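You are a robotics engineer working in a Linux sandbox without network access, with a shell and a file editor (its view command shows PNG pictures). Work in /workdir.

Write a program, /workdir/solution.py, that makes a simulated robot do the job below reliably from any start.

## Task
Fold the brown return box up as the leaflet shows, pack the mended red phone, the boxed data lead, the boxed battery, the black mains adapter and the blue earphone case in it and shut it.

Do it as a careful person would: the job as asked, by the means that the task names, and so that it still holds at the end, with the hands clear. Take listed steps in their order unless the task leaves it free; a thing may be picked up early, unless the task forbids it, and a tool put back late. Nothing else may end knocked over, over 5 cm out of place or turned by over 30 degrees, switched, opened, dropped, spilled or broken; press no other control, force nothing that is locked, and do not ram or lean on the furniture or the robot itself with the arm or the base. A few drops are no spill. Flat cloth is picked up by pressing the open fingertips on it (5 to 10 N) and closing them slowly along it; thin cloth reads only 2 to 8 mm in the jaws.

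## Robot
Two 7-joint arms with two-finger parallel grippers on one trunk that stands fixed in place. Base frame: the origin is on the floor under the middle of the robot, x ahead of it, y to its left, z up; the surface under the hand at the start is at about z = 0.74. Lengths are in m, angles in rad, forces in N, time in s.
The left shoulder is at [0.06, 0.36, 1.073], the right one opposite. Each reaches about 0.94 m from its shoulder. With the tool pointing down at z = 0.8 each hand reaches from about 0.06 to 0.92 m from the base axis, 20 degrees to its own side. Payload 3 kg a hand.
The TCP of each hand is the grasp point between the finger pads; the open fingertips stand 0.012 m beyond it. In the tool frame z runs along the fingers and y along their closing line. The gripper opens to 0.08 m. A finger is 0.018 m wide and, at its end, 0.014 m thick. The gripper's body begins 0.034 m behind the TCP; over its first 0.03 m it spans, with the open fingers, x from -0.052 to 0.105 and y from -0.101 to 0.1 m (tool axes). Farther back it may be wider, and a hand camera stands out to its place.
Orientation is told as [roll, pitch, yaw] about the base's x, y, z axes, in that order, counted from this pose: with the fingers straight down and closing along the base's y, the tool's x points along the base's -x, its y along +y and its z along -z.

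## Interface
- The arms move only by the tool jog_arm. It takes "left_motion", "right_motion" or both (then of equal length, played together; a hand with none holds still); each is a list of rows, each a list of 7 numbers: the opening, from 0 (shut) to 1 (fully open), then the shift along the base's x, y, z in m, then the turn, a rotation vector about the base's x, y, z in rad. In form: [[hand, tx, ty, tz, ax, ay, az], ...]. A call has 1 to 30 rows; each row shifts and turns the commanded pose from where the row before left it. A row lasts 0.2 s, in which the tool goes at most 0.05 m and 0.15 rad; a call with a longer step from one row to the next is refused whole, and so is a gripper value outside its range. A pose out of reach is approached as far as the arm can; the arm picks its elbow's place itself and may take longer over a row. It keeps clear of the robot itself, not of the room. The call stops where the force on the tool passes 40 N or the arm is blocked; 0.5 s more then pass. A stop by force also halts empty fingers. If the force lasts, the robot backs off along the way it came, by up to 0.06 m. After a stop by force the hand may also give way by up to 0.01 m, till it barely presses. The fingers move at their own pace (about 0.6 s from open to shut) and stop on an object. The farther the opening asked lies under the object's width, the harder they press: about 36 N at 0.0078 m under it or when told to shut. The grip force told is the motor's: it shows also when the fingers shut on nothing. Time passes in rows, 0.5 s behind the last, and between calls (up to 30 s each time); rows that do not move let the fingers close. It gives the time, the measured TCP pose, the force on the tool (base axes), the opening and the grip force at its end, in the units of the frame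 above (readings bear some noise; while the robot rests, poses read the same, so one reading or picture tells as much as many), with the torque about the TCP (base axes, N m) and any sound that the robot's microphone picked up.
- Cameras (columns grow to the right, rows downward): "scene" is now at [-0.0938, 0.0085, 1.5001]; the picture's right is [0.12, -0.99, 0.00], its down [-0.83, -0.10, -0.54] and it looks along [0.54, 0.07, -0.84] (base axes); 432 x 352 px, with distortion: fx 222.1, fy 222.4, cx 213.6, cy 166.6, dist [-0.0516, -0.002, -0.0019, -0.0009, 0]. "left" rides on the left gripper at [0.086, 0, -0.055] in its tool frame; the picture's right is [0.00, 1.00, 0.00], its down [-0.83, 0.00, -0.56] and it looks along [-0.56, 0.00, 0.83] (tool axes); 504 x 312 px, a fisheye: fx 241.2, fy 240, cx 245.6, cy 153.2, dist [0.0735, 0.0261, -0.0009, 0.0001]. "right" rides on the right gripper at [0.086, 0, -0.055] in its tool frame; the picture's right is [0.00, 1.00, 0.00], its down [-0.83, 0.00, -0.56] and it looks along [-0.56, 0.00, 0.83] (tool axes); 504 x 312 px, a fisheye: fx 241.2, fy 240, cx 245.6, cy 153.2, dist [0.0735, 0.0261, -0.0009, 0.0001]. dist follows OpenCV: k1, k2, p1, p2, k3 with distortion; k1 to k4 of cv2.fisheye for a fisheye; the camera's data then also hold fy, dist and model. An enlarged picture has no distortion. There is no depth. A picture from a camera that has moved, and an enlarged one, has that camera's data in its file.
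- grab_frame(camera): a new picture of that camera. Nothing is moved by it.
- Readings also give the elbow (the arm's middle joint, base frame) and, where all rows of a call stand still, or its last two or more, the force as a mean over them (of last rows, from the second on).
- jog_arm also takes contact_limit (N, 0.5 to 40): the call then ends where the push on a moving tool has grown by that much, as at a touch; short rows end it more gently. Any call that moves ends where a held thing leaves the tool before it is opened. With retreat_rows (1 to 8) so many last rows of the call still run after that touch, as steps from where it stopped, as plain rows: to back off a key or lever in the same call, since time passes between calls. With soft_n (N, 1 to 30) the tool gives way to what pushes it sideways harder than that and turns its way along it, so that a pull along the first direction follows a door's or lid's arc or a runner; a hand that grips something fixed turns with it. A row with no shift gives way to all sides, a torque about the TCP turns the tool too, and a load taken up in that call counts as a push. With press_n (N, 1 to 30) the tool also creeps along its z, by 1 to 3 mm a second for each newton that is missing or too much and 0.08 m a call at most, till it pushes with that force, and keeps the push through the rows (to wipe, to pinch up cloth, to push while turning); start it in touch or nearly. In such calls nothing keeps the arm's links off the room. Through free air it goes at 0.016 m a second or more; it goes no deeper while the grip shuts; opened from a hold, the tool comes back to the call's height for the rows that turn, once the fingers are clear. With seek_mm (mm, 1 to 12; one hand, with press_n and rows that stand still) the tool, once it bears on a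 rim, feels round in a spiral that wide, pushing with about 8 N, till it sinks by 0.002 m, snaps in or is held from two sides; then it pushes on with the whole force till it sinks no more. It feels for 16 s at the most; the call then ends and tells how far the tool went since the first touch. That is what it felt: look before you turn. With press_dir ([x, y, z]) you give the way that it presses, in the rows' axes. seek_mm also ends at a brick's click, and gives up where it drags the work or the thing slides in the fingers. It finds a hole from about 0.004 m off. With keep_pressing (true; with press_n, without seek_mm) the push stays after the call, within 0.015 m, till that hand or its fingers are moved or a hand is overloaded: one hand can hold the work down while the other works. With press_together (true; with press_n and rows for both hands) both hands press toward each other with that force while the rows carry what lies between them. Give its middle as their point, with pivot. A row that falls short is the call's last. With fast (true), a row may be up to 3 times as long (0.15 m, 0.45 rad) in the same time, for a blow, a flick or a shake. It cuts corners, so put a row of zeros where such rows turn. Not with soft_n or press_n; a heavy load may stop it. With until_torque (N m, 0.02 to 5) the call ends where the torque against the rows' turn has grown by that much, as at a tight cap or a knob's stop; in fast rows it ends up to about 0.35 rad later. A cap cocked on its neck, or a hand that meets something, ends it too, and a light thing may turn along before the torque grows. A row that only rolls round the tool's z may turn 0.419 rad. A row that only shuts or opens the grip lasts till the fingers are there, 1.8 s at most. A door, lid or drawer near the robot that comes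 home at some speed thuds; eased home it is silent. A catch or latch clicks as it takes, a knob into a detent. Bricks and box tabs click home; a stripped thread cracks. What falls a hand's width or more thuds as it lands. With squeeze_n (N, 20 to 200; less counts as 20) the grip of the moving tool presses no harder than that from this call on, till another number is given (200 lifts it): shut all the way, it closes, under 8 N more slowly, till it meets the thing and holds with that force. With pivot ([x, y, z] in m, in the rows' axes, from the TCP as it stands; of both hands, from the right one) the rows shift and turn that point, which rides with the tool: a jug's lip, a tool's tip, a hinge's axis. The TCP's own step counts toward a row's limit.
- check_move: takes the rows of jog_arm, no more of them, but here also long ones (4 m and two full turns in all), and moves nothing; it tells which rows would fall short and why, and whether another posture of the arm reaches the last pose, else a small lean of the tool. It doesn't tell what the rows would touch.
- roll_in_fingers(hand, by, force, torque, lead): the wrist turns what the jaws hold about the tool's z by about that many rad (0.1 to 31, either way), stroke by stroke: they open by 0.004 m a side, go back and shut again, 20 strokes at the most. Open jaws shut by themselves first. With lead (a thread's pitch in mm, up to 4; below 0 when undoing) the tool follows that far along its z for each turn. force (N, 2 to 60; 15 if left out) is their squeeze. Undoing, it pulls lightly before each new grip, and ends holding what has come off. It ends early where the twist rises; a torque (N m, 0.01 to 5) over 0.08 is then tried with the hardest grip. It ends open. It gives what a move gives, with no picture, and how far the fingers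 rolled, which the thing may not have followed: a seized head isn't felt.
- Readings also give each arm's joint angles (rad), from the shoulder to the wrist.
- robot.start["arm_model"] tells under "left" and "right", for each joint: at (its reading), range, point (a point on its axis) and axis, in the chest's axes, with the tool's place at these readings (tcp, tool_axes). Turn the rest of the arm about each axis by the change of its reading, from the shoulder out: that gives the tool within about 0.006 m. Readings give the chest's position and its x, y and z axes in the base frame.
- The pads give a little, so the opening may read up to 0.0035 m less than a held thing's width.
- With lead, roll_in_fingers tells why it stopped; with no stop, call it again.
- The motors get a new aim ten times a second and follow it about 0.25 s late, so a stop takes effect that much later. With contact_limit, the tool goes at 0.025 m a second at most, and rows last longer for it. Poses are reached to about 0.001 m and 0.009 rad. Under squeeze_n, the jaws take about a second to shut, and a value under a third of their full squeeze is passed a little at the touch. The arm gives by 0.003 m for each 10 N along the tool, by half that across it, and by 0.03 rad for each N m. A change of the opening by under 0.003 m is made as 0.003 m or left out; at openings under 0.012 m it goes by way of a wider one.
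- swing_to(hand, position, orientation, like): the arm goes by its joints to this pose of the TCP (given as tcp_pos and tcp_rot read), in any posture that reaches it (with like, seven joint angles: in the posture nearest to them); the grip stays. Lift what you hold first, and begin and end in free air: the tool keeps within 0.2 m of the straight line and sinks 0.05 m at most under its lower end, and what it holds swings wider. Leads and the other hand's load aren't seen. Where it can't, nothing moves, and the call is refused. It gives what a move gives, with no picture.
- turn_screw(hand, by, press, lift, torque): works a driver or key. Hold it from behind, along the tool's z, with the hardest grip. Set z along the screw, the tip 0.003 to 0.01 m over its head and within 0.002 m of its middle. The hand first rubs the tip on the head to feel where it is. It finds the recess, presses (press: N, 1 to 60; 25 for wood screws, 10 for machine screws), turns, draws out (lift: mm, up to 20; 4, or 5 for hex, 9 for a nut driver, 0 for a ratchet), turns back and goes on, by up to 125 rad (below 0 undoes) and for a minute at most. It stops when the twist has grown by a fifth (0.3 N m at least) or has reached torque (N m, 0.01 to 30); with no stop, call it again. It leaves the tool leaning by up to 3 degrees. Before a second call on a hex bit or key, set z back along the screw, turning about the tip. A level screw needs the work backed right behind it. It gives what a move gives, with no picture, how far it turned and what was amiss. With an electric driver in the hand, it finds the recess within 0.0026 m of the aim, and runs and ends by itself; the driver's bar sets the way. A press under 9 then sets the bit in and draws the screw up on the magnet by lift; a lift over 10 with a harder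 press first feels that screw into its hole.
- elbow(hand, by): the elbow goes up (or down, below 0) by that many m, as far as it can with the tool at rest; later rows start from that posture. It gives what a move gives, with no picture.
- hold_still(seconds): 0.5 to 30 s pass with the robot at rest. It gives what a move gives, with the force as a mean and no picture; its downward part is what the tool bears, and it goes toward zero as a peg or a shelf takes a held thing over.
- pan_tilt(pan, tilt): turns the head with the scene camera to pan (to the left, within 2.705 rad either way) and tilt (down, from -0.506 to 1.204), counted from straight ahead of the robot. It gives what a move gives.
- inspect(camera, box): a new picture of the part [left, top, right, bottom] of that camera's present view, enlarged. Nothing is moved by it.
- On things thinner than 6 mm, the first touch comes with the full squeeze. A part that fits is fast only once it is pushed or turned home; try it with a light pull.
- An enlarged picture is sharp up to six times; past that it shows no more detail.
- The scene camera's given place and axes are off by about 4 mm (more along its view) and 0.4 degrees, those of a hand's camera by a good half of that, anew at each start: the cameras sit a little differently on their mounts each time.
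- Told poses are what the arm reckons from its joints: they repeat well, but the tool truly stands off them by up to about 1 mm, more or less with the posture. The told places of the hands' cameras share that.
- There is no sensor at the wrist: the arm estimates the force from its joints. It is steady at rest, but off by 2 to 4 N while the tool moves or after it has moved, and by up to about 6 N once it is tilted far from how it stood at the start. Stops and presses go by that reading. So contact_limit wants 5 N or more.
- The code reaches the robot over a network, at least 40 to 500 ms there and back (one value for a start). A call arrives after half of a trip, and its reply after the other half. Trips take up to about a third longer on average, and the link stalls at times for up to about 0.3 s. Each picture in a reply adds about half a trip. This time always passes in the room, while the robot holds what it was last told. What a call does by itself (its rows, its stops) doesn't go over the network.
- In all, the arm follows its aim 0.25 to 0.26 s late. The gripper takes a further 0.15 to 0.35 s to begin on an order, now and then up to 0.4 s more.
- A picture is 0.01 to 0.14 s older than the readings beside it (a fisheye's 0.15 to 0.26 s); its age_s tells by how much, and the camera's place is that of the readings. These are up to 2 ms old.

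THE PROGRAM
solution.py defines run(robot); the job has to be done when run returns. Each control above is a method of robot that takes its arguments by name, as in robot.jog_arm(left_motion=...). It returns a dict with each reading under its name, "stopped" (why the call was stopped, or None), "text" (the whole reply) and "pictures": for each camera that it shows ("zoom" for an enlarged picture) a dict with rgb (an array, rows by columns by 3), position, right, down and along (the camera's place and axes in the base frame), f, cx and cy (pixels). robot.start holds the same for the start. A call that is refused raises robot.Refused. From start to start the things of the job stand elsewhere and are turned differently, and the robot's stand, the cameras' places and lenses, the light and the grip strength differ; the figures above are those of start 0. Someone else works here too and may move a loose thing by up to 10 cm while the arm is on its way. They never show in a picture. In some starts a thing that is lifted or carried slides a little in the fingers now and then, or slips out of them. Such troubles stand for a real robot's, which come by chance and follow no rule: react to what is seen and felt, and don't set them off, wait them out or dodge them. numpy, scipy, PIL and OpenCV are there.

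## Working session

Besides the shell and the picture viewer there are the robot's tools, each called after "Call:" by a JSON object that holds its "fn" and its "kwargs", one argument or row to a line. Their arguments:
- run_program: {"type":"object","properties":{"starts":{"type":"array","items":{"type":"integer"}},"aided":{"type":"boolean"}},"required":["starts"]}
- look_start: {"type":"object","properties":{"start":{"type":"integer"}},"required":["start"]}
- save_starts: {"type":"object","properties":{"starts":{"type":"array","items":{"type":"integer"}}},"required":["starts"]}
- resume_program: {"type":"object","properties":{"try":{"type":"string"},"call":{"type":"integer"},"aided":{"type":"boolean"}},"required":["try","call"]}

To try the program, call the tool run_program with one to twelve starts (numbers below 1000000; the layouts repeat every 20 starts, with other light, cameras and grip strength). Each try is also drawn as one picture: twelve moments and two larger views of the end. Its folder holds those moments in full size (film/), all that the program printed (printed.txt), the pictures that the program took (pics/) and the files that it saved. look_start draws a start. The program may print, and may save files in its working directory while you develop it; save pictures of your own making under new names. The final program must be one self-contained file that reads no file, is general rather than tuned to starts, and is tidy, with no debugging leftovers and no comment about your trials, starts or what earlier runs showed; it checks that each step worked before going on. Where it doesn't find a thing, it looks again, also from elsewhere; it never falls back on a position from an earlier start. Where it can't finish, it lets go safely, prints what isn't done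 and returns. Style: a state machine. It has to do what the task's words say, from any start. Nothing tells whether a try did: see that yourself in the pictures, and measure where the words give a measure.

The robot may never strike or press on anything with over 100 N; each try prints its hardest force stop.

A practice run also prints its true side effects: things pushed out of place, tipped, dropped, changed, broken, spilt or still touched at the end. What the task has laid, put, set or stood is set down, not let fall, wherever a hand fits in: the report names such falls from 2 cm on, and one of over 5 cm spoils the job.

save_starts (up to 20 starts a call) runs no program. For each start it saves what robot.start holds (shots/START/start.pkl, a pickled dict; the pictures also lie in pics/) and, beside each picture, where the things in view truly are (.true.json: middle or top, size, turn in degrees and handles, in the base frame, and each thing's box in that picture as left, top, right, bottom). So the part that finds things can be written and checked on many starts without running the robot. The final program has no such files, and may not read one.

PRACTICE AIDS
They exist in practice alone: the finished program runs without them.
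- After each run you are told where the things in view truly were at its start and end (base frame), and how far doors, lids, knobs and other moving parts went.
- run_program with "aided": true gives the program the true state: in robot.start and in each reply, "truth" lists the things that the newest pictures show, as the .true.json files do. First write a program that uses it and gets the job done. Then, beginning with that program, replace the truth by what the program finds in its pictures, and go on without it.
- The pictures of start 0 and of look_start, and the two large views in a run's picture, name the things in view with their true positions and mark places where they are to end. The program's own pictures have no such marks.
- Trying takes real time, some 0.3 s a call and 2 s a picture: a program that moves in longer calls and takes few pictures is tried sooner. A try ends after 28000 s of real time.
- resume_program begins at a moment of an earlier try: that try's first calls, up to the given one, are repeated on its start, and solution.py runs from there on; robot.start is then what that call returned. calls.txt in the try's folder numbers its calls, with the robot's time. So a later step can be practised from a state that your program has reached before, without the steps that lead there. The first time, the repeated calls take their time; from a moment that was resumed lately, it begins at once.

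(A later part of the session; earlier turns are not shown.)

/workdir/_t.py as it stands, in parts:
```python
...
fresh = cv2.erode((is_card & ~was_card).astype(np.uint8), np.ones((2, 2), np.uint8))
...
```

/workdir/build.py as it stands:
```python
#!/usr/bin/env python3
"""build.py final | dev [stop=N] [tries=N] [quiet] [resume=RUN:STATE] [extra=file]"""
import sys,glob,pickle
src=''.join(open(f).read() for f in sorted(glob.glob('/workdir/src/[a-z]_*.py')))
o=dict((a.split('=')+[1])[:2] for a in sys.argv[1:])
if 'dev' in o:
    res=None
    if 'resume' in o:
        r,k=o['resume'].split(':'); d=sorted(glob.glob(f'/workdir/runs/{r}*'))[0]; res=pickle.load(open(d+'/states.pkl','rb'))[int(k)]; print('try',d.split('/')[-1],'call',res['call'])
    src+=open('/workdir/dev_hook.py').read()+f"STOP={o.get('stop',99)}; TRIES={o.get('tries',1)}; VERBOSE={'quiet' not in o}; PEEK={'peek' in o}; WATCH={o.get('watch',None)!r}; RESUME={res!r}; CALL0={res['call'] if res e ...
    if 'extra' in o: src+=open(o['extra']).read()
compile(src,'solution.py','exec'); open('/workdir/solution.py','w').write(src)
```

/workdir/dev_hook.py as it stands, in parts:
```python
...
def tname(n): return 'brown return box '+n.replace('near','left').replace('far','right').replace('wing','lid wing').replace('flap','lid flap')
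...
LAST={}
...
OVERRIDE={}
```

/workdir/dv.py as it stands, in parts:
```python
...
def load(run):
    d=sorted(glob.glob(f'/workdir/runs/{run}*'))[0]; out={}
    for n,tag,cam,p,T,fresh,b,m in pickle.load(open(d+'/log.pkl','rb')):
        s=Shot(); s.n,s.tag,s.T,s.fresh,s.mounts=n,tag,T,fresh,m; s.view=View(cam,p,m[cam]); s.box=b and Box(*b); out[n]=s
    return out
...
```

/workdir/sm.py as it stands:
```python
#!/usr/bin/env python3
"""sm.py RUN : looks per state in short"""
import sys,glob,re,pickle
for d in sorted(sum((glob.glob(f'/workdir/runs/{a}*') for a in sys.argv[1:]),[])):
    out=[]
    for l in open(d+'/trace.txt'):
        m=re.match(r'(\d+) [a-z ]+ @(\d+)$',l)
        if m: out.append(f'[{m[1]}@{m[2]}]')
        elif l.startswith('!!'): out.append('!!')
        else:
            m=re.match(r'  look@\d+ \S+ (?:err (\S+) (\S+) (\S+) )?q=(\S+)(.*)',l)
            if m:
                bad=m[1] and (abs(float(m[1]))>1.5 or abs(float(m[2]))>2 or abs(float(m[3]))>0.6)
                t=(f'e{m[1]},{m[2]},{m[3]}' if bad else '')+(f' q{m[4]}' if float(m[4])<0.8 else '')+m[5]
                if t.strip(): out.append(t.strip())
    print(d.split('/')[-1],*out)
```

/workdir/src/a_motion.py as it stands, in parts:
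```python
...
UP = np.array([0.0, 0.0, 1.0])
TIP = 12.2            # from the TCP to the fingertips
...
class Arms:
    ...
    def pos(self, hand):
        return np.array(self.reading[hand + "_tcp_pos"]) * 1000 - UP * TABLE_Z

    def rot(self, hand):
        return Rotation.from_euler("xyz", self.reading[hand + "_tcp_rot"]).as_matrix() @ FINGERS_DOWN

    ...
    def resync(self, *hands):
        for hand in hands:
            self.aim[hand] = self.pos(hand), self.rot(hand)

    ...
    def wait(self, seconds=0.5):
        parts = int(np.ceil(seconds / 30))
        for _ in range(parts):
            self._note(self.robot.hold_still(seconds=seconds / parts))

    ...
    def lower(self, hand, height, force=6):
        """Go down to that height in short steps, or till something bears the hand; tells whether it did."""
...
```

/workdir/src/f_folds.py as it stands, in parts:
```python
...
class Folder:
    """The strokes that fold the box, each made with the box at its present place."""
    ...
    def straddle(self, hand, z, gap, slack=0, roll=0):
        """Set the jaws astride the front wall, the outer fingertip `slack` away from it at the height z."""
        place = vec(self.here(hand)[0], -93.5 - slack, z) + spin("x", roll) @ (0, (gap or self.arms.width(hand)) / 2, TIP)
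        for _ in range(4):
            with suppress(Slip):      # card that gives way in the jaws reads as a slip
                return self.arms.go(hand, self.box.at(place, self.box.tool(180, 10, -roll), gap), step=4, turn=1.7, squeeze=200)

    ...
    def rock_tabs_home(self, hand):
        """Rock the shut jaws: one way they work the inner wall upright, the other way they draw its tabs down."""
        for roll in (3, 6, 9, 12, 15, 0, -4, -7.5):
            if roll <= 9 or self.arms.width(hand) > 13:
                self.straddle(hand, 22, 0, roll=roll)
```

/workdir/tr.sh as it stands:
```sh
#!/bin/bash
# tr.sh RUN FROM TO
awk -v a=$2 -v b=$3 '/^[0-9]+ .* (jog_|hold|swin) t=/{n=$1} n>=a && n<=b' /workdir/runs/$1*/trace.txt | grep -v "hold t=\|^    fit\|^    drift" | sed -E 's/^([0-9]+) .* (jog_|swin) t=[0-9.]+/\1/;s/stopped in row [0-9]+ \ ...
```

Call:
{"fn": "run_program", "kwargs": {
  "starts": [2,3,4,5,6,7,9,10],
  "aided": true
}}

```text
start 2: the program ran to its end; ended at 662 s after 331 calls; force stops 0; side effects: return box is still touched; return box roll is still touched; picture: runs/086_start2/film.png
truly, at the start (base frame, m): brown return box middle [0.523, 0.264, 0.741], turned -9.0 degrees; mended red phone middle [0.376, -0.093, 0.752], turned -90.0 degrees; brown return box inside top [0.523, 0.265, 0.743], turned -9.0 degrees; boxed data lead middle [0.451, -0.075, 0.752], turned -90.0 degrees; boxed battery middle [0.525, -0.113, 0.752], turned -90.0 degrees; black mains adapter middle [0.596, -0.069, 0.754], turned -90.0 degrees; blue earphone case middle [0.646, -0.131, 0.753], turned -90.0 degrees; brown return box left side middle [0.382, 0.287, 0.741], turned to 0.0 degrees (shut 90.0, open 0.0); brown return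 box front wall middle [0.503, 0.143, 0.741], turned to -0.0 degrees (shut 90.0, open 0.0); brown return box back wall middle [0.543, 0.384, 0.741], turned to -0.0 degrees (shut 90.0, open 0.0); brown return box left front ear middle [0.363, 0.171, 0.741], turned to -0.0 degrees (shut 90.0, open 0.0); brown return box left back ear middle [0.402, 0.403, 0.741], turned to 0.0 degrees (shut 90.0, open 0.0); brown return box wall top middle [0.497, 0.11, 0.741], turned to -0.0 degrees (shut 90.0, open 0.0); white charging lead middle [0.617, -0.21, 0.742]; grey goods tray middle [0.508, -0.093, 0.744], turned -90.0 degrees; brown return box inner wall middle [0.491, 0.077, 0.741], turned to -0.0 degrees (shut 90.0, open 0.0)
truly, at the end (base frame, m): brown return box middle [0.517, 0.252, 0.741], turned 0.0 degrees; mended red phone middle [0.376, -0.093, 0.752], turned -90.0 degrees; brown return box inside top [0.517, 0.254, 0.743], turned 0.0 degrees; boxed data lead middle [0.451, -0.075, 0.752], turned -90.0 degrees; boxed battery middle [0.525, -0.113, 0.752], turned -90.0 degrees; black mains adapter middle [0.596, -0.069, 0.754], turned -90.0 degrees; blue earphone case middle [0.646, -0.131, 0.753], turned -90.0 degrees; brown return box back wall middle [0.516, 0.375, 0.741], turned to 0.0 degrees (shut 90.0, open 0.0); brown return box left back ear middle [0.433, 0.337, 0.773], turned to 95.3 degrees (shut 90.0, open 0.0); brown return box right back ear middle [0.6, 0.339, 0.773], turned to 94.5 degrees (shut 90.0, open 0.0); brown return box left side middle [0.404, 0.252, 0.772], turned to 87.4 degrees (shut 90.0, open 0.0); brown return box wall top middle [0.518, 0.129, 0.797], turned to 40.3 degrees (shut 90.0, open 0.0); brown return box front wall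 middle [0.518, 0.145, 0.768], turned to 58.0 degrees (shut 90.0, open 0.0); brown return box right front ear middle [0.601, 0.164, 0.773], turned to 88.3 degrees (shut 90.0, open 0.0); grey goods tray middle [0.508, -0.093, 0.744], turned -90.0 degrees; brown return box inner wall middle [0.517, 0.159, 0.805], turned to 71.5 degrees (shut 90.0, open 0.0)
truly, parts that move: brown return box left side turns from 90 (shut) to 0 (open) degrees: 0 at the start, 0 to 145.5 on the way, 87.4 at the end; brown return box front wall turns from 90 (shut) to 0 (open) degrees: -0 at the start, -0 to 90.9 on the way, 58 at the end; brown return box back wall turns from 90 (shut) to 0 (open) degrees: -0 at the start, -0.7 to 0.7 on the way, 0 at the end; brown return box left front ear turns from 90 (shut) to 0 (open) degrees: -0 at the start, -25.4 to 172 on the way, 87.7 at the end; brown return box left back ear turns from 90 (shut) to 0 (open) degrees: 0 at the start, -25.3 to 172 on the way, 95.3 at the end; brown return box wall top turns from 90 (shut) to 0 (open) degrees: -0 at the start, -1.2 to 73.4 on the way, 40.3 at the end; brown return box inner wall turns from 90 (shut) to 0 (open) degrees: -0 at the start, -0.8 to 120.1 on the way, 71.5 at the end; brown return box left lid wing turns from 90 (shut) to 0 (open) degrees: 0 at the start, 0 to 0 on the way, 0 at the end
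!! 7 roll the front wall over @267: the tabs didn't click home
!! 7 roll the front wall over @305: the card's edge wasn't felt
!! 7 roll the front wall over @330: the card's edge wasn't felt
   q [0.044, 0.429, 0.066, 2.505, 0.777, 0.25, -0.649] [0.335, 0.869, 0.323, 1.653, -0.204, 0.799, 0.705]
   {'lbe': 95.3, 'rbe': 94.5, 'ls': 87.4, 'wt': 40.3, 'fw': 58.0, 'rfe': 88.3, 'iw': 71.5}
end state 7/18 calls 331 clock 661.7 real 830

start 3: the program ran to its end; ended at 1084 s after 595 calls; force stops 0; side effects: none; picture: runs/086_start3/film.png
truly, at the start (base frame, m): brown return box middle [0.499, 0.213, 0.741], turned -8.0 degrees; mended red phone middle [0.406, -0.09, 0.752], turned -89.0 degrees; brown return box inside top [0.499, 0.215, 0.743], turned -8.0 degrees; boxed data lead middle [0.481, -0.071, 0.752], turned -89.0 degrees; boxed battery middle [0.555, -0.108, 0.752], turned -89.0 degrees; black mains adapter middle [0.626, -0.063, 0.754], turned -89.0 degrees; blue earphone case middle [0.677, -0.124, 0.753], turned -89.0 degrees; grey goods tray middle [0.538, -0.088, 0.744], turned -89.0 degrees; white charging lead middle [0.667, -0.21, 0.742]; brown return box back wall middle [0.516, 0.334, 0.741], turned to -0.0 degrees (shut 90.0, open 0.0); brown return box right side middle [0.639, 0.193, 0.741], turned to 0.0 degrees (shut 90.0, open 0.0); brown return box front wall middle [0.481, 0.092, 0.741], turned to -0.0 degrees (shut 90.0, open 0.0); brown return box right back ear middle [0.656, 0.31, 0.741], turned to 0.0 degrees (shut 90.0, open 0.0); brown return box left side middle [0.358, 0.234, 0.741], turned to -0.0 degrees (shut 90.0, open 0.0); brown return box wall top middle [0.476, 0.059, 0.741], turned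 to -0.0 degrees (shut 90.0, open 0.0); black charging lead middle [0.667, -0.334, 0.742]
truly, at the end (base frame, m): brown return box middle [0.516, 0.09, 0.741], turned 1.0 degrees; mended red phone middle [0.473, 0.053, 0.751], turned 1.0 degrees; brown return box inside top [0.516, 0.092, 0.743], turned 1.0 degrees; boxed data lead middle [0.571, 0.055, 0.751], turned -179.0 degrees; boxed battery middle [0.451, 0.129, 0.751], turned 1.0 degrees; black mains adapter middle [0.523, 0.128, 0.753], turned 179.0 degrees; blue earphone case middle [0.593, 0.133, 0.752], turned -177.0 degrees; white charging lead middle [0.667, -0.458, 0.742]; black charging lead middle [0.667, -0.334, 0.742]; white charging lead middle [0.667, -0.21, 0.742]; small flat plug middle [0.766, -0.432, 0.744], turned -90.0 degrees; wide plug middle [0.767, -0.484, 0.744], turned -90.0 degrees; wide plug middle [0.767, -0.36, 0.744], turned -90.0 degrees; wide plug middle [0.767, -0.556, 0.744], turned -90.0 degrees; round pin plug middle [0.77, -0.308, 0.744], turned -90.0 degrees
truly, parts that move: brown return box back wall turns from 90 (shut) to 0 (open) degrees: -0 at the start, -0.7 to 90.4 on the way, 87.9 at the end; brown return box right side turns from 90 (shut) to 0 (open) degrees: 0 at the start, 0 to 146.9 on the way, 89.7 at the end; brown return box front wall turns from 90 (shut) to 0 (open) degrees: -0 at the start, -0 to 90.4 on the way, 89.6 at the end; brown return box right back ear turns from 90 (shut) to 0 (open) degrees: 0 at the start, -27.9 to 171.9 on the way, 90.1 at the end; brown return box left side turns from 90 (shut) to 0 (open) degrees: -0 at the start, -0 to 147 on the way, 89.7 at the end; brown return box wall top turns from 90 (shut) to 0 (open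) degrees: -0 at the start, -1.2 to 96.7 on the way, 80.7 at the end; brown return box left lid wing turns from 90 (shut) to 0 (open) degrees: 0 at the start, 0 to 168.5 on the way, 91.4 at the end; brown return box lid flap turns from 90 (shut) to 0 (open) degrees: 0 at the start, -0.1 to 124.1 on the way, 87.5 at the end
!! 9 crease the near wing @323: the near wing doesn't stand
end state 18/18 calls 595 clock 1083.3 real 1268

start 4: the program ran to its end; ended at 981 s after 577 calls; force stops 0; side effects: none; picture: runs/086_start4/film.png
truly, at the start (base frame, m): brown return box middle [0.491, 0.185, 0.741], turned 3.0 degrees; mended red phone middle [0.376, -0.143, 0.752], turned -90.0 degrees; brown return box inside top [0.49, 0.187, 0.743], turned 3.0 degrees; boxed data lead middle [0.451, -0.125, 0.752], turned -90.0 degrees; boxed battery middle [0.525, -0.163, 0.752], turned -90.0 degrees; black mains adapter middle [0.596, -0.119, 0.754], turned -90.0 degrees; blue earphone case middle [0.646, -0.181, 0.753], turned -90.0 degrees; brown return box right side middle [0.632, 0.193, 0.741], turned to 0.0 degrees (shut 90.0, open 0.0); white charging lead middle [0.617, -0.26, 0.742]; black charging lead middle [0.617, -0.384, 0.742]; brown return box right front ear middle [0.639, 0.076, 0.741], turned to -0.0 degrees (shut 90.0, open 0.0); brown return box right back ear middle [0.626, 0.311, 0.741], turned to 0.0 degrees (shut 90.0, open 0.0); brown return box front wall middle [0.498, 0.063, 0.741], turned to -0.0 degrees (shut 90.0, open 0.0); grey goods tray middle [0.508, -0.143, 0.744], turned -90.0 degrees; box leaflet middle [0.819, 0.099, 0.873], turned -92.0 degrees; brown return box back wall middle [0.484, 0.307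, 0.741], turned to -0.0 degrees (shut 90.0, open 0.0)
truly, at the end (base frame, m): brown return box middle [0.516, 0.033, 0.741], turned 1.0 degrees; mended red phone middle [0.47, -0.003, 0.751], turned 1.0 degrees; brown return box inside top [0.516, 0.034, 0.743], turned 1.0 degrees; boxed data lead middle [0.57, -0.004, 0.751], turned -179.0 degrees; boxed battery middle [0.447, 0.07, 0.751], turned 1.0 degrees; black mains adapter middle [0.521, 0.072, 0.753], turned 179.0 degrees; blue earphone case middle [0.593, 0.076, 0.752], turned -179.0 degrees; black charging lead middle [0.617, -0.384, 0.742]; white charging lead middle [0.617, -0.508, 0.742]; white charging lead middle [0.617, -0.26, 0.742]; wide plug middle [0.717, -0.41, 0.744], turned -90.0 degrees; small flat plug middle [0.716, -0.482, 0.744], turned -90.0 degrees; round pin plug middle [0.72, -0.358, 0.744], turned -90.0 degrees; wide plug middle [0.717, -0.534, 0.744], turned -90.0 degrees; grey goods tray middle [0.509, -0.143, 0.744], turned -90.0 degrees; wide plug middle [0.717, -0.286, 0.744], turned -90.0 degrees
truly, parts that move: brown return box right side turns from 90 (shut) to 0 (open) degrees: 0 at the start, 0 to 147.8 on the way, 89.4 at the end; brown return box right front ear turns from 90 (shut) to 0 (open) degrees: -0 at the start, -31.8 to 170.3 on the way, 89.6 at the end; brown return box right back ear turns from 90 (shut) to 0 (open) degrees: 0 at the start, -31.7 to 171.1 on the way, 90 at the end; brown return box front wall turns from 90 (shut) to 0 (open) degrees: -0 at the start, -0 to 90.4 on the way, 89.6 at the end; brown return box back wall turns from 90 (shut) to 0 (open) degrees: -0 at the start, -0.3 to 90.4 on the way, 87.9 at the end; brown return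 box lid flap turns from 90 (shut) to 0 (open) degrees: 0 at the start, 0 to 125.8 on the way, 87.8 at the end; brown return box lid turns from 90 (shut) to 0 (open) degrees: 0 at the start, 0 to 92 on the way, 92 at the end; brown return box left lid wing turns from 90 (shut) to 0 (open) degrees: 0 at the start, 0 to 166.9 on the way, 89.6 at the end
end state 18/18 calls 577 clock 980.5 real 1172

start 5: the program ran to its end; ended at 1204 s after 581 calls; force stops 0; side effects: none; picture: runs/086_start5/film.png
truly, at the start (base frame, m): brown return box middle [0.454, 0.137, 0.741], turned -8.0 degrees; mended red phone middle [0.326, -0.193, 0.752], turned -90.0 degrees; brown return box inside top [0.455, 0.138, 0.743], turned -8.0 degrees; boxed data lead middle [0.401, -0.175, 0.752], turned -90.0 degrees; boxed battery middle [0.475, -0.213, 0.752], turned -90.0 degrees; black mains adapter middle [0.546, -0.169, 0.754], turned -90.0 degrees; blue earphone case middle [0.596, -0.231, 0.753], turned -90.0 degrees; grey goods tray middle [0.458, -0.193, 0.744], turned -90.0 degrees; brown return box right side middle [0.595, 0.117, 0.741], turned to 0.0 degrees (shut 90.0, open 0.0); brown return box back wall middle [0.471, 0.258, 0.741], turned to -0.0 degrees (shut 90.0, open 0.0); white charging lead middle [0.567, -0.31, 0.742]; brown return box right back ear middle [0.611, 0.234, 0.741], turned to 0.0 degrees (shut 90.0, open 0.0); brown return box front wall middle [0.438, 0.015, 0.741], turned to -0.0 degrees (shut 90.0, open 0.0); brown return box right front ear middle [0.579, 0.001, 0.741], turned to -0.0 degrees (shut 90.0, open 0.0); brown return box wall top middle [0.433, -0.018, 0.741], turned to -0.0 degrees (shut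 90.0, open 0.0); brown return box left side middle [0.314, 0.156, 0.741], turned to 0.0 degrees (shut 90.0, open 0.0)
truly, at the end (base frame, m): brown return box middle [0.496, -0.015, 0.741], turned 1.0 degrees; mended red phone middle [0.455, -0.052, 0.751], turned 0.0 degrees; brown return box inside top [0.496, -0.013, 0.743], turned 1.0 degrees; boxed data lead middle [0.55, -0.049, 0.751], turned -179.0 degrees; boxed battery middle [0.433, 0.022, 0.751], turned 0.0 degrees; black mains adapter middle [0.513, 0.024, 0.753], turned 179.0 degrees; blue earphone case middle [0.574, 0.029, 0.752], turned 177.0 degrees; black charging lead middle [0.567, -0.434, 0.742]; white charging lead middle [0.568, -0.558, 0.742]; white charging lead middle [0.567, -0.31, 0.742]; wide plug middle [0.667, -0.46, 0.744], turned -90.0 degrees; round pin plug middle [0.67, -0.408, 0.744], turned -90.0 degrees; small flat plug middle [0.666, -0.532, 0.744], turned -90.0 degrees; wide plug middle [0.667, -0.336, 0.744], turned -90.0 degrees; grey goods tray middle [0.46, -0.193, 0.744], turned -91.0 degrees; wide plug middle [0.667, -0.584, 0.744], turned -90.0 degrees
truly, parts that move: brown return box right side turns from 90 (shut) to 0 (open) degrees: 0 at the start, 0 to 148.3 on the way, 88.8 at the end; brown return box back wall turns from 90 (shut) to 0 (open) degrees: -0 at the start, -0.6 to 90.5 on the way, 87.9 at the end; brown return box right back ear turns from 90 (shut) to 0 (open) degrees: 0 at the start, -33.9 to 172 on the way, 92.3 at the end; brown return box front wall turns from 90 (shut) to 0 (open) degrees: -0 at the start, -0 to 90.7 on the way, 89.6 at the end; brown return box right front ear turns from 90 (shut) to 0 (open) degrees: -0 at the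 start, -33.9 to 172 on the way, 89.6 at the end; brown return box wall top turns from 90 (shut) to 0 (open) degrees: -0 at the start, -1.1 to 98.1 on the way, 80.4 at the end; brown return box left side turns from 90 (shut) to 0 (open) degrees: 0 at the start, 0 to 148.2 on the way, 88.8 at the end; brown return box lid flap turns from 90 (shut) to 0 (open) degrees: -0 at the start, -0 to 125.8 on the way, 87.9 at the end
end state 18/18 calls 581 clock 1203.4 real 1424

start 6: the program ran to its end; ended at 1114 s after 602 calls; force stops 0; side effects: none; picture: runs/086_start6/film.png
truly, at the start (base frame, m): brown return box middle [0.516, 0.126, 0.741], turned -18.0 degrees; mended red phone middle [0.376, -0.193, 0.752], turned -90.0 degrees; brown return box inside top [0.517, 0.128, 0.743], turned -18.0 degrees; boxed data lead middle [0.451, -0.175, 0.752], turned -90.0 degrees; boxed battery middle [0.525, -0.213, 0.752], turned -90.0 degrees; black mains adapter middle [0.596, -0.169, 0.754], turned -90.0 degrees; blue earphone case middle [0.646, -0.231, 0.753], turned -90.0 degrees; black charging lead middle [0.617, -0.434, 0.742]; white charging lead middle [0.617, -0.31, 0.742]; grey goods tray middle [0.508, -0.193, 0.744], turned -90.0 degrees; white charging lead middle [0.617, -0.558, 0.742]; round pin plug middle [0.72, -0.408, 0.744], turned -90.0 degrees; wide plug middle [0.717, -0.336, 0.744], turned -90.0 degrees; brown return box back wall middle [0.553, 0.243, 0.741], turned to -0.0 degrees (shut 90.0, open 0.0); wide plug middle [0.717, -0.46, 0.744], turned -90.0 degrees; small flat plug middle [0.716, -0.284, 0.744], turned -90.0 degrees
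truly, at the end (base frame, m): brown return box middle [0.514, -0.004, 0.741], turned 1.0 degrees; mended red phone middle [0.471, -0.038, 0.751], turned 2.0 degrees; brown return box inside top [0.514, -0.002, 0.743], turned 1.0 degrees; boxed data lead middle [0.567, -0.036, 0.751], turned -178.0 degrees; boxed battery middle [0.45, 0.034, 0.751], turned 0.0 degrees; black mains adapter middle [0.516, 0.035, 0.753], turned -179.0 degrees; blue earphone case middle [0.589, 0.039, 0.752], turned 176.0 degrees; black charging lead middle [0.617, -0.434, 0.742]; white charging lead middle [0.617, -0.558, 0.742]; white charging lead middle [0.617, -0.31, 0.742]; grey goods tray middle [0.508, -0.193, 0.744], turned -90.0 degrees; wide plug middle [0.717, -0.46, 0.744], turned -90.0 degrees; round pin plug middle [0.72, -0.408, 0.744], turned -90.0 degrees; small flat plug middle [0.716, -0.532, 0.744], turned -90.0 degrees; wide plug middle [0.717, -0.336, 0.744], turned -90.0 degrees; wide plug middle [0.717, -0.584, 0.744], turned -90.0 degrees
truly, parts that move: brown return box back wall turns from 90 (shut) to 0 (open) degrees: -0 at the start, -0.7 to 90.4 on the way, 87.9 at the end; brown return box left lid wing turns from 90 (shut) to 0 (open) degrees: 0 at the start, 0 to 168.7 on the way, 91.5 at the end; brown return box lid flap turns from 90 (shut) to 0 (open) degrees: 0 at the start, 0 to 125.1 on the way, 87.6 at the end; brown return box lid turns from 90 (shut) to 0 (open) degrees: 0 at the start, 0 to 92.3 on the way, 92.3 at the end; brown return box left back ear turns from 90 (shut) to 0 (open) degrees: 0 at the start, -27.9 to 172 on the way, 89.5 at the end; brown return box left side turns from 90 (shut) to 0 (open) degrees: 0 at the start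, 0 to 147 on the way, 89.6 at the end; brown return box right back ear turns from 90 (shut) to 0 (open) degrees: 0 at the start, -27.9 to 171.3 on the way, 90.1 at the end; brown return box right side turns from 90 (shut) to 0 (open) degrees: 0 at the start, 0 to 146.9 on the way, 89.9 at the end
!! 14 pack the battery @485: the battery isn't in its place in the box
end state 18/18 calls 602 clock 1113.3 real 1299

start 7: the program ran to its end; ended at 929 s after 537 calls; force stops 0; side effects: home adapter is still touched; picture: runs/086_start7/film.png
truly, at the start (base frame, m): brown return box middle [0.582, 0.201, 0.741], turned 33.0 degrees; mended red phone middle [0.476, -0.143, 0.752], turned -90.0 degrees; brown return box inside top [0.581, 0.203, 0.743], turned 33.0 degrees; boxed data lead middle [0.551, -0.125, 0.752], turned -90.0 degrees; boxed battery middle [0.625, -0.163, 0.752], turned -90.0 degrees; black mains adapter middle [0.696, -0.119, 0.754], turned -90.0 degrees; blue earphone case middle [0.746, -0.181, 0.753], turned -90.0 degrees; brown return box right side middle [0.702, 0.278, 0.741], turned to -0.0 degrees (shut 90.0, open 0.0); brown return box front wall middle [0.649, 0.098, 0.741], turned to -0.0 degrees (shut 90.0, open 0.0); brown return box right front ear middle [0.765, 0.179, 0.741], turned to -0.0 degrees (shut 90.0, open 0.0); brown return box wall top middle [0.667, 0.07, 0.741], turned to -0.0 degrees (shut 90.0, open 0.0); brown return box back wall middle [0.516, 0.304, 0.741], turned to -0.0 degrees (shut 90.0, open 0.0); brown return box right back ear middle [0.638, 0.377, 0.741], turned to 0.0 degrees (shut 90.0, open 0.0); brown return box inner wall middle [0.685, 0.042, 0.741], turned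 to -0.0 degrees (shut 90.0, open 0.0); brown return box left side middle [0.463, 0.124, 0.741], turned to 0.0 degrees (shut 90.0, open 0.0); brown return box left front ear middle [0.527, 0.025, 0.741], turned to -0.0 degrees (shut 90.0, open 0.0)
truly, at the end (base frame, m): brown return box middle [0.522, 0.037, 0.741], turned 1.0 degrees; mended red phone middle [0.48, 0.0, 0.751], turned 2.0 degrees; brown return box inside top [0.522, 0.039, 0.743], turned 1.0 degrees; boxed data lead middle [0.578, 0.001, 0.751], turned -179.0 degrees; boxed battery middle [0.457, 0.074, 0.751], turned 0.0 degrees; black mains adapter middle [0.696, -0.118, 0.754], turned -90.0 degrees; blue earphone case middle [0.746, -0.181, 0.753], turned -90.0 degrees; grey goods tray middle [0.608, -0.143, 0.744], turned -90.0 degrees; brown return box right front ear middle [0.607, -0.05, 0.773], turned to 89.6 degrees (shut 90.0, open 0.0); white charging lead middle [0.717, -0.26, 0.742]; small flat plug middle [0.816, -0.234, 0.744], turned -90.0 degrees; brown return box right side middle [0.634, 0.04, 0.772], turned to 88.9 degrees (shut 90.0, open 0.0); brown return box front wall middle [0.524, -0.055, 0.772], turned to 89.6 degrees (shut 90.0, open 0.0); brown return box inner wall middle [0.524, -0.048, 0.773], turned to 96.8 degrees (shut 90.0, open 0.0); brown return box wall top middle [0.524, -0.052, 0.803], turned to 82.5 degrees (shut 90.0, open 0.0); wide plug middle [0.817, -0.286, 0.744], turned -90.0 degrees
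truly, parts that move: brown return box right side turns from 90 (shut) to 0 (open) degrees: -0 at the start, -0 to 146.9 on the way, 88.9 at the end; brown return box front wall turns from 90 (shut) to 0 (open) degrees: -0 at the start, -0 to 90.4 on the way, 89.6 at the end; brown return box right front ear turns from 90 (shut) to 0 (open) degrees: -0 at the start, -27.9 to 172 on the way, 89.6 at the end; brown return box wall top turns from 90 (shut) to 0 (open) degrees: -0 at the start, -1.1 to 97.6 on the way, 82.5 at the end; brown return box back wall turns from 90 (shut) to 0 (open) degrees: -0 at the start, -0.4 to 23.7 on the way, 23.7 at the end; brown return box right back ear turns from 90 (shut) to 0 (open) degrees: 0 at the start, -27.9 to 170.5 on the way, 86.9 at the end; brown return box inner wall turns from 90 (shut) to 0 (open) degrees: -0 at the start, -0.7 to 109.2 on the way, 96.8 at the end; brown return box left side turns from 90 (shut) to 0 (open) degrees: 0 at the start, 0 to 148.9 on the way, 89.1 at the end
!! 12 pack the red phone @404: the red phone isn't in its place in the box
!! 14 pack the battery @475: the battery isn't in its place in the box
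!! 15 pack the mains adapter @499: a finger has landed beside the mains adapter
!! 15 pack the mains adapter @517: a finger has landed beside the mains adapter
!! 15 pack the mains adapter @536: a finger has landed beside the mains adapter
   q [-0.506, -0.332, 0.0, 2.594, 0.0, 0.876, -1.288] [0.731, 0.892, -0.44, 1.614, 0.517, 0.75, 0.014]
   {'rfe': 89.6, 'rs': 88.9, 'fw': 89.6, 'iw': 96.8, 'wt': 82.5}
end state 15/18 calls 537 clock 928.7 real 1116

start 9: the program ran to its end; ended at 1078 s after 605 calls; force stops 0; side effects: none; picture: runs/086_start9/film.png
truly, at the start (base frame, m): brown return box middle [0.426, 0.219, 0.741], turned -9.0 degrees; mended red phone middle [0.326, -0.093, 0.752], turned -90.0 degrees; brown return box inside top [0.427, 0.22, 0.743], turned -9.0 degrees; boxed data lead middle [0.401, -0.075, 0.752], turned -90.0 degrees; boxed battery middle [0.475, -0.113, 0.752], turned -90.0 degrees; black mains adapter middle [0.546, -0.069, 0.754], turned -90.0 degrees; blue earphone case middle [0.596, -0.131, 0.753], turned -90.0 degrees; box leaflet middle [0.774, 0.215, 0.873], turned -86.0 degrees; white charging lead middle [0.567, -0.21, 0.742]; black charging lead middle [0.567, -0.334, 0.742]; wide plug middle [0.667, -0.236, 0.744], turned -90.0 degrees; brown return box right back ear middle [0.586, 0.311, 0.741], turned to 0.0 degrees (shut 90.0, open 0.0); round pin plug middle [0.67, -0.308, 0.744], turned -90.0 degrees; brown return box right side middle [0.567, 0.195, 0.741], turned to 0.0 degrees (shut 90.0, open 0.0); small flat plug middle [0.666, -0.184, 0.744], turned -90.0 degrees; wide plug middle [0.667, -0.36, 0.744], turned -90.0 degrees
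truly, at the end (base frame, m): brown return box middle [0.491, 0.094, 0.741], turned 1.0 degrees; mended red phone middle [0.447, 0.057, 0.751], turned 1.0 degrees; brown return box inside top [0.491, 0.096, 0.743], turned 1.0 degrees; boxed data lead middle [0.547, 0.059, 0.751], turned -180.0 degrees; boxed battery middle [0.426, 0.132, 0.751], turned -1.0 degrees; black mains adapter middle [0.493, 0.133, 0.753], turned 177.0 degrees; blue earphone case middle [0.564, 0.137, 0.752], turned 177.0 degrees; white charging lead middle [0.567, -0.458, 0.742]; black charging lead middle [0.567, -0.334, 0.742]; small flat plug middle [0.666, -0.432, 0.744], turned -90.0 degrees; wide plug middle [0.667, -0.484, 0.744], turned -90.0 degrees; wide plug middle [0.667, -0.36, 0.744], turned -90.0 degrees; wide plug middle [0.667, -0.556, 0.744], turned -90.0 degrees; round pin plug middle [0.67, -0.308, 0.744], turned -90.0 degrees; white charging lead middle [0.567, -0.21, 0.742]; wide plug middle [0.667, -0.236, 0.744], turned -90.0 degrees
truly, parts that move: brown return box right back ear turns from 90 (shut) to 0 (open) degrees: 0 at the start, -36 to 172 on the way, 90.1 at the end; brown return box right side turns from 90 (shut) to 0 (open) degrees: 0 at the start, 0 to 148.8 on the way, 89.4 at the end; brown return box lid flap turns from 90 (shut) to 0 (open) degrees: 0 at the start, 0 to 124.4 on the way, 88 at the end; brown return box lid turns from 90 (shut) to 0 (open) degrees: 0 at the start, 0 to 91.9 on the way, 91.9 at the end; brown return box left lid wing turns from 90 (shut) to 0 (open) degrees: 0 at the start, 0 to 168.3 on the way, 90.5 at the end; brown return box right lid wing turns from 90 (shut) to 0 (open) degrees: 0 at the start, 0 to 167.6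 on the way, 90.5 at the end; brown return box back wall turns from 90 (shut) to 0 (open) degrees: -0 at the start, -0.9 to 90.4 on the way, 87.9 at the end; brown return box left back ear turns from 90 (shut) to 0 (open) degrees: 0 at the start, -27.9 to 170.3 on the way, 89.7 at the end
!! 14 pack the battery @467: a finger has landed beside the battery
!! 15 pack the mains adapter @537: the mains adapter isn't in its place in the box
end state 18/18 calls 605 clock 1078.0 real 1293

start 10: the program ran to its end; ended at 1104 s after 616 calls; force stops 1, the hardest at 40 N; side effects: none; picture: runs/086_start10/film.png
truly, at the start (base frame, m): brown return box middle [0.543, 0.169, 0.741], turned 6.0 degrees; mended red phone middle [0.426, -0.143, 0.752], turned -90.0 degrees; brown return box inside top [0.543, 0.171, 0.743], turned 6.0 degrees; boxed data lead middle [0.501, -0.125, 0.752], turned -90.0 degrees; boxed battery middle [0.575, -0.163, 0.752], turned -90.0 degrees; black mains adapter middle [0.646, -0.119, 0.754], turned -90.0 degrees; blue earphone case middle [0.696, -0.181, 0.753], turned -90.0 degrees; white charging lead middle [0.667, -0.26, 0.742]; grey goods tray middle [0.558, -0.143, 0.744], turned -90.0 degrees; black charging lead middle [0.667, -0.384, 0.742]; small flat plug middle [0.766, -0.234, 0.744], turned -90.0 degrees; wide plug middle [0.767, -0.286, 0.744], turned -90.0 degrees; brown return box right side middle [0.684, 0.183, 0.741], turned to 0.0 degrees (shut 90.0, open 0.0); brown return box front wall middle [0.555, 0.047, 0.741], turned to -0.0 degrees (shut 90.0, open 0.0); round pin plug middle [0.77, -0.358, 0.744], turned -90.0 degrees; brown return box right front ear middle [0.696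, 0.066, 0.741], turned to -0.0 degrees (shut 90.0, open 0.0)
truly, at the end (base frame, m): brown return box middle [0.514, 0.041, 0.741], turned 1.0 degrees; mended red phone middle [0.473, 0.006, 0.751], turned 1.0 degrees; brown return box inside top [0.514, 0.042, 0.743], turned 1.0 degrees; boxed data lead middle [0.569, 0.006, 0.751], turned -179.0 degrees; boxed battery middle [0.452, 0.081, 0.751], turned 1.0 degrees; black mains adapter middle [0.518, 0.081, 0.753], turned 178.0 degrees; blue earphone case middle [0.592, 0.083, 0.752], turned -178.0 degrees; black charging lead middle [0.667, -0.384, 0.742]; white charging lead middle [0.667, -0.508, 0.742]; white charging lead middle [0.667, -0.26, 0.742]; grey goods tray middle [0.558, -0.143, 0.744], turned -90.0 degrees; wide plug middle [0.767, -0.41, 0.744], turned -90.0 degrees; small flat plug middle [0.766, -0.482, 0.744], turned -90.0 degrees; round pin plug middle [0.77, -0.358, 0.744], turned -90.0 degrees; wide plug middle [0.767, -0.534, 0.744], turned -90.0 degrees; wide plug middle [0.767, -0.286, 0.744], turned -90.0 degrees
truly, parts that move: brown return box right side turns from 90 (shut) to 0 (open) degrees: 0 at the start, 0 to 147 on the way, 88.9 at the end; brown return box front wall turns from 90 (shut) to 0 (open) degrees: -0 at the start, -0 to 90.4 on the way, 89.6 at the end; brown return box right front ear turns from 90 (shut) to 0 (open) degrees: -0 at the start, -27.9 to 172 on the way, 89.6 at the end; brown return box lid flap turns from 90 (shut) to 0 (open) degrees: 0 at the start, 0 to 124.6 on the way, 87.9 at the end; brown return box left lid wing turns from 90 (shut) to 0 (open) degrees: 0 at the start, 0 to 166.6 on the way, 90.2 at the end; brown return box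 lid turns from 90 (shut) to 0 (open) degrees: 0 at the start, 0 to 91.9 on the way, 91.9 at the end; brown return box right lid wing turns from 90 (shut) to 0 (open) degrees: 0 at the start, 0 to 167.1 on the way, 90 at the end; brown return box left back ear turns from 90 (shut) to 0 (open) degrees: 0 at the start, -37.4 to 172 on the way, 89.5 at the end
!! 16 pack the earphone case @535: stopped in row 1 (right hand): the force on the tool passed its limit at 40 N (the readings are from after the stop); the commanded pose is now the me
end state 18/18 calls 616 clock 1103.4 real 1298
```

```bash
cd /workdir; for d in runs/086*; do echo $d $(grep -h "peek" $d/trace.txt | head -2 | sed 's/peek//;s/box.*//'); done; ./tr.sh 086_start2 218 246 130; ./sm.py 086 | cut -c1-420
```

```text
runs/086_start10 roll_over fw=89.0 iw=12.5 ls=85.4 rfe=93.8 rs=85.0 wt=63.7 fold_inner_wall fw=89.1 iw=77.4 ls=89.8 rfe=89.6 rs=89.0 wt=87.4
runs/086_start2 roll_over fw=90.7 iw=13.2 ls=84.0 rfe=95.9 rs=85.3 wt=62.3 fold_inner_wall fw=90.0 iw=111.4 ls=88.3 rfe=89.6 rs=88.3 wt=68.6
runs/086_start3 roll_over fw=85.5 iw=12.8 ls=84.7 rfe=90.3 rs=84.4 wt=69.2 fold_inner_wall fw=89.0 iw=79.7 ls=89.9 rfe=89.6 rs=89.9 wt=85.9
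runs/086_start4 roll_over fw=85.3 iw=11.9 ls=84.8 rfe=94.1 rs=85.7 wt=69.0 fold_inner_wall fw=89.9 iw=109.4 ls=88.4 rfe=89.6 rs=89.4 wt=70.7
runs/086_start5 roll_over fw=90.7 iw=11.6 ls=85.6 rfe=95.3 rs=85.7 wt=62.9 fold_inner_wall fw=89.9 iw=108.1 ls=88.5 rfe=89.6 rs=88.6 wt=72.0
runs/086_start6 roll_over fw=90.7 iw=13.6 ls=85.2 rfe=96.5 rs=85.0 wt=61.7 fold_inner_wall fw=89.1 iw=70.0 ls=89.8 rfe=89.6 rs=90.1 wt=92.6
runs/086_start7 roll_over fw=89.6 iw=13.3 ls=85.9 rfe=94.8 rs=85.0 wt=63.7 fold_inner_wall fw=89.7 iw=87.9 ls=89.7 rfe=89.6 rs=89.3 wt=79.7
runs/086_start9 roll_over fw=90.3 iw=11.0 ls=84.9 rfe=97.7 rs=86.0 wt=64.1 fold_inner_wall fw=89.3 iw=79.2 ls=89.0 rfe=89.6 rs=89.6 wt=86.0
218 r[61.6 -197.8 99.9] F[1.6 -2.8 1.] w0.0
219 r[60.7 -236.6 99.8] F[0.2 0.4 -1.9] w0.0
220 r[60.9 -242.6 17.8] F[0.3 1.2 0.] w0.0
221 r[61. -243.2 13.2] F[-3.9 -0.4 8.9] w0.0
222 r[61.6 -243.2 15.2] F[0.9 1.5 1.5] w0.0
223 r[61.1 -241.2 13.6] F[1. 1. 1.5] w0.0
224 r[61.3 -238.8 13.4] F[0.6 1.2 1.] w0.0
225 r[60.8 -236. 14.4] F[-0.3 0.8 0.4] w0.0
226 r[61.6 -234.7 13.3] F[-0.9 0. 0.9] w0.0
227 r[61.1 -233.4 13.7] F[0.1 -1.3 1.2] w0.0
228 r[61.3 -233.1 13.5] F[-1.4 -4.8 1.4] w0.0
229 r[61.2 -232.2 16.4] F[1.4 -2.7 -0.6] w0.0
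230 r[61.3 -231.8 19.8] F[0.6 -3.4 0.6] w0.0
231 r[61.4 -231.2 24.3] F[1.7 -2.7 0.2] w0.0
232 r[61.4 -229.6 30.3] F[-1.9 -3.5 0.4] w0.0
233 r[61.8 -226.9 40.5] F[-1. -2.9 -1.2] w0.0
234 r[61.4 -150.4 100.2] F[0.3 -2.8 0.1] w0.0
235 r[61.6 -107.9 114.5] F[-2.4 0.2 0.6] w41.4
236 r[61.9 -85.8 107.9] F[-0.1 -0.7 0.2] w53.1
237 r[61.9 -77.2 91.] F[-1.4 0.2 2.8] w53.3
  peek roll_over fw=90.7 iw=13.2 ls=84.0 rfe=95.9 rs=85.3 wt=62.3 box 2.7 0.6 0.3
239 r[61.9 -75.4 75.7] F[-1.9 1.3 8.1] w53.3
240 r[62.2 -74.8 65.2] F[-4.2 0.4 9.6] w47.2
241 r[62.3 -76.4 54.1] F[0.4 1.5 5.6] w38.4
242 r[62.1 -78.5 45.2] F[-0.7 2.8 4.3] w29.1
243 r[61.4 -75.5 36.3] F[0. 2.4 2.] w36.5
244 r[61.2 -80.6 34.] F[0.6 3.2 0.3] w24.8
245 r[61.6 -86.8 34.3] F[-0.8 -4.1 0.9] w9.1
086_start10 [0@0] [1@22] [2@51] [3@92] [4@114] [5@136] lbe=92/93 [6@169] [7@191] e1.6,-0.3,0.3 [8@256] e1.6,-0.5,0.3 e1.9,-0.5,0.3 q0.78 rw=90/92 [9@293] e1.7,-1.2,0.3 lw=88/92 [10@332] e1.8,-0.5,0.6 f=63/66 [11@361] [12@380] [13@419] [14@451] [15@483] [16@517] !! [17@587] q0.72
086_start2 [0@0] e-1.7,-0.5,0.0 [1@22] ls=87/87 [2@53] [3@93] rbe=92/95 [4@116] [5@139] e-1.8,-0.1,0.1 lbe=92/95 [6@172] [7@196] !! q0.70 q0.70 !! q0.70 !!
086_start3 [0@0] [1@22] ls=89/88 [2@51] q0.74 q0.71 [3@91] q0.69 rbe=93/95 [4@113] q0.70 [5@134] lbe=88/90 [6@165] [7@186] [8@248] rw=89/91 [9@287] lw=0/0 !! lw=90/93 [10@353] f=63/66 [11@381] [12@400] [13@439] [14@471] [15@503] [16@537] [17@568] q0.74
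086_start4 [0@0] [1@24] [2@55] [3@93] [4@115] [5@138] lbe=86/89 [6@170] [7@194] [8@254] e-0.4,-2.2,0.1 rw=89/91 [9@292] lw=88/91 [10@332] e-0.9,-2.2,0.2 f=63/66 [11@360] [12@379] [13@418] [14@451] [15@483] [16@516] [17@550] q0.71
086_start5 [0@0] [1@25] e1.7,-1.0,0.0 [2@53] [3@92] [4@119] [5@142] [6@175] [7@197] e2.0,-0.6,0.1 [8@257] e2.1,-0.9,0.2 e1.7,-1.7,0.2 q0.79 [9@298] e1.7,-1.6,0.1 e1.7,-1.4,0.2 [10@336] f=65/68 [11@365] [12@382] [13@421] [14@455] [15@487] [16@520] [17@554] e1.3,-1.3,0.7 e1.7,-0.4,-0.5 q0.73
086_start6 [0@0] [1@26] [2@56] [3@97] [4@118] [5@139] [6@174] [7@196] [8@259] [9@297] [10@335] f=65/67 [11@364] [12@381] [13@420] [14@453] !! [15@495] [16@528] [17@574] q0.76
086_start7 [0@0] [1@23] [2@51] [3@89] [4@111] [5@134] lbe=90/92 [6@168] [7@191] [8@251] q0.79 q0.77 rw=88/90 [9@289] lw=90/92 [10@317] f=62/66 [11@346] q0.79 [12@365] !! q0.78 [13@410] [14@442] !! [15@485] !! q0.79 !! !!
086_start9 [0@0] [1@22] [2@51] [3@90] rbe=92/94 [4@114] [5@137] lbe=86/88 [6@169] [7@191] [8@260] rw=90/92 [9@297] lw=88/92 [10@336] f=64/66 [11@365] [12@384] [13@423] [14@455] !! [15@503] !! [16@547] [17@578] q0.79
```

```bash
cd /workdir; ./py <<'E'
for run in ('086_start2','086_start3','086_start9','086_start5'):
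    L=load(run); o=[]
    for n,s in L.items():
        if n<260 and n>40:
            a=[s.fresh.get(tname(k),{}).get('now') for k in ('near side','far side')]
            if any(a): o.append(f"{n}:{a[0]}/{a[1]}")
    print(run,*o)
E
```

```text
Traceback (most recent call last):
  File "/workdir/_t.py", line 6, in <module>
    a=[s.fresh.get(tname(k),{}).get('now') for k in ('near side','far side')]
       ^^^^^^^^^^^
AttributeError: 'list' object has no attribute 'get'
```

```bash
cd /workdir; ./py <<'E'
for run in ('086_start2','086_start3','086_start9','086_start5'):
    L=load(run); o=[]
    for n,s in L.items():
        if n<260 and n>40:
            a=[s.T[tname(k)]['now'] if tname(k) in s.fresh else '' for k in ('near side','far side')]
            if any(a): o.append(f"{n}:{a[0]}/{a[1]}")
    print(run,*o)
E
```

```text
086_start2 53:86.8/ 56:86.8/0.0 66:86.9/-0.0 96:/87.8 119:/84.3 142:86.8/84.8 152:86.9/ 175:83.7/ 199:84.0/ 238:84.0/85.3 248:88.3/88.3
086_start3 51:87.7/ 54:87.7/0.0 64:87.8/0.0 94:/87.7 116:/84.7 137:87.7/84.3 147:87.8/ 168:83.9/ 189:84.7/ 227:84.7/84.4 237:89.9/89.9 251:89.8/89.8
086_start9 54:87.7/ 65:87.8/0.0 93:/88.9 117:/85.1 140:87.6/86.0 150:87.8/ 172:84.1/ 194:84.1/ 232:84.9/86.0 242:89.0/89.6
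086_start5 56:88.5/0.0 66:88.5/0.0 95:/88.5 122:/85.2 145:88.4/85.6 155:88.5/ 178:85.3/ 200:85.1/85.6 238:85.6/85.7 248:88.5/88.6
```

```bash
cd /workdir; ./tr.sh 086_start2 245 268 110; cat > x1.py <<'E'
def cure(job,robot):
    arms=job.arms; arms.resync('right'); LAST['armed']=True
    arms.aim['left']=(arms.pos('left')-7*UP,arms.rot('left'))
    arms.gap['left']=0
    f=Folder(arms,job.box); arms.clicks=0
    f.straddle('right',22,13,1)
    arms.lower('right',15,26)
    arms.wait(30); f.straddle('right',arms.aim['right'][0][2]-TIP,13,1)
    arms.wait(30); f.straddle('right',arms.aim['right'][0][2]-TIP,13,1)
    f.straddle('right',22,13,1); f.straddle('right',22,0)
    f.rock_tabs_home('right')
OVERRIDE[7]=cure
E
./build.py dev stop=8 watch=roll resume=086_start2:7 extra=x1.py; grep -n "look@" runs/086_start2/trace.txt | sed -n 9,12p
```

```text
245 r[61.6 -86.8 34.3] F[-0.8 -4.1 0.9] w9.1
247 r[60.9 -87.6 34.5] F[2.1 7.2 -1.] w9.1
  peek fold_inner_wall fw=90.0 iw=111.4 ls=88.3 rfe=89.6 rs=88.3 wt=68.6 box 2.7 0.6 0.3
249 r[60.4 -88. 34.6] F[1.4 10.3 -1.7] w9.3
250 r[60. -88.4 34.8] F[2.6 10. -1.2] w9.9
251 r[59.9 -88.7 34.8] F[1.5 10.4 -0.1] w10.9
252 r[60.1 -88.6 34.9] F[-2.1 2.2 0.7] w9.0
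253 r[60.9 -88. 35.7] F[-3.6 -0.7 4.7] w9.1
254 r[61.5 -87.8 35.3] F[-4.9 -4.4 5.] w10.2
255 r[61.4 -88.1 35.] F[3.8 9.6 0.5] w9.1
256 r[60.8 -88.5 35.2] F[1.5 10.3 1.3] w9.9
257 r[60.7 -88.8 35.1] F[1.4 9.7 0.5] w10.9
258 r[60.7 -88.7 35.] F[-1.1 3.7 1.4] w9.0
259 r[61. -88.6 35.2] F[-5.1 -0.5 2.1] w9.3
260 r[61.7 -88. 35.3] F[-4.5 -5.1 4.1] w10.2
261 r[61.7 -88.2 35.] F[3. 8.9 1.4] w9.1
262 r[61.6 -88.4 34.9] F[3.9 11.1 -0.4] w9.9
263 r[61.4 -88.8 34.8] F[0.9 9.1 -1.2] w10.9
264 r[61.6 -88.6 34.8] F[-2.3 0.9 1.9] w9.0
265 r[61.8 -88.3 35.7] F[-3.7 -2.1 1.8] w9.1
266 r[62.2 -87.9 35.9] F[-4.1 -3.4 3.8] w10.2
267 r[62.4 -87.6 37.1] F[2. 1.7 -0.1] w39.8
!! 7 roll the front wall over @267: the tabs didn't click home
268 l[-21.9 78.6 76.] F[-0.9 3.3 -3.3] w0.0
try 086_start2 call 196
221:  look@196 (514,251,0.3) err -0.7 0.4 0.2 q=0.97
303:  look@274 (517,242,-0.1) err -1.4 -0.2 0.0 q=0.70
315:  look@284 (514,251,0.3) err -0.8 -0.1 0.3 q=0.70
343:  look@309 (515,252,0.5) err -1.1 -0.0 0.1 q=0.70
```

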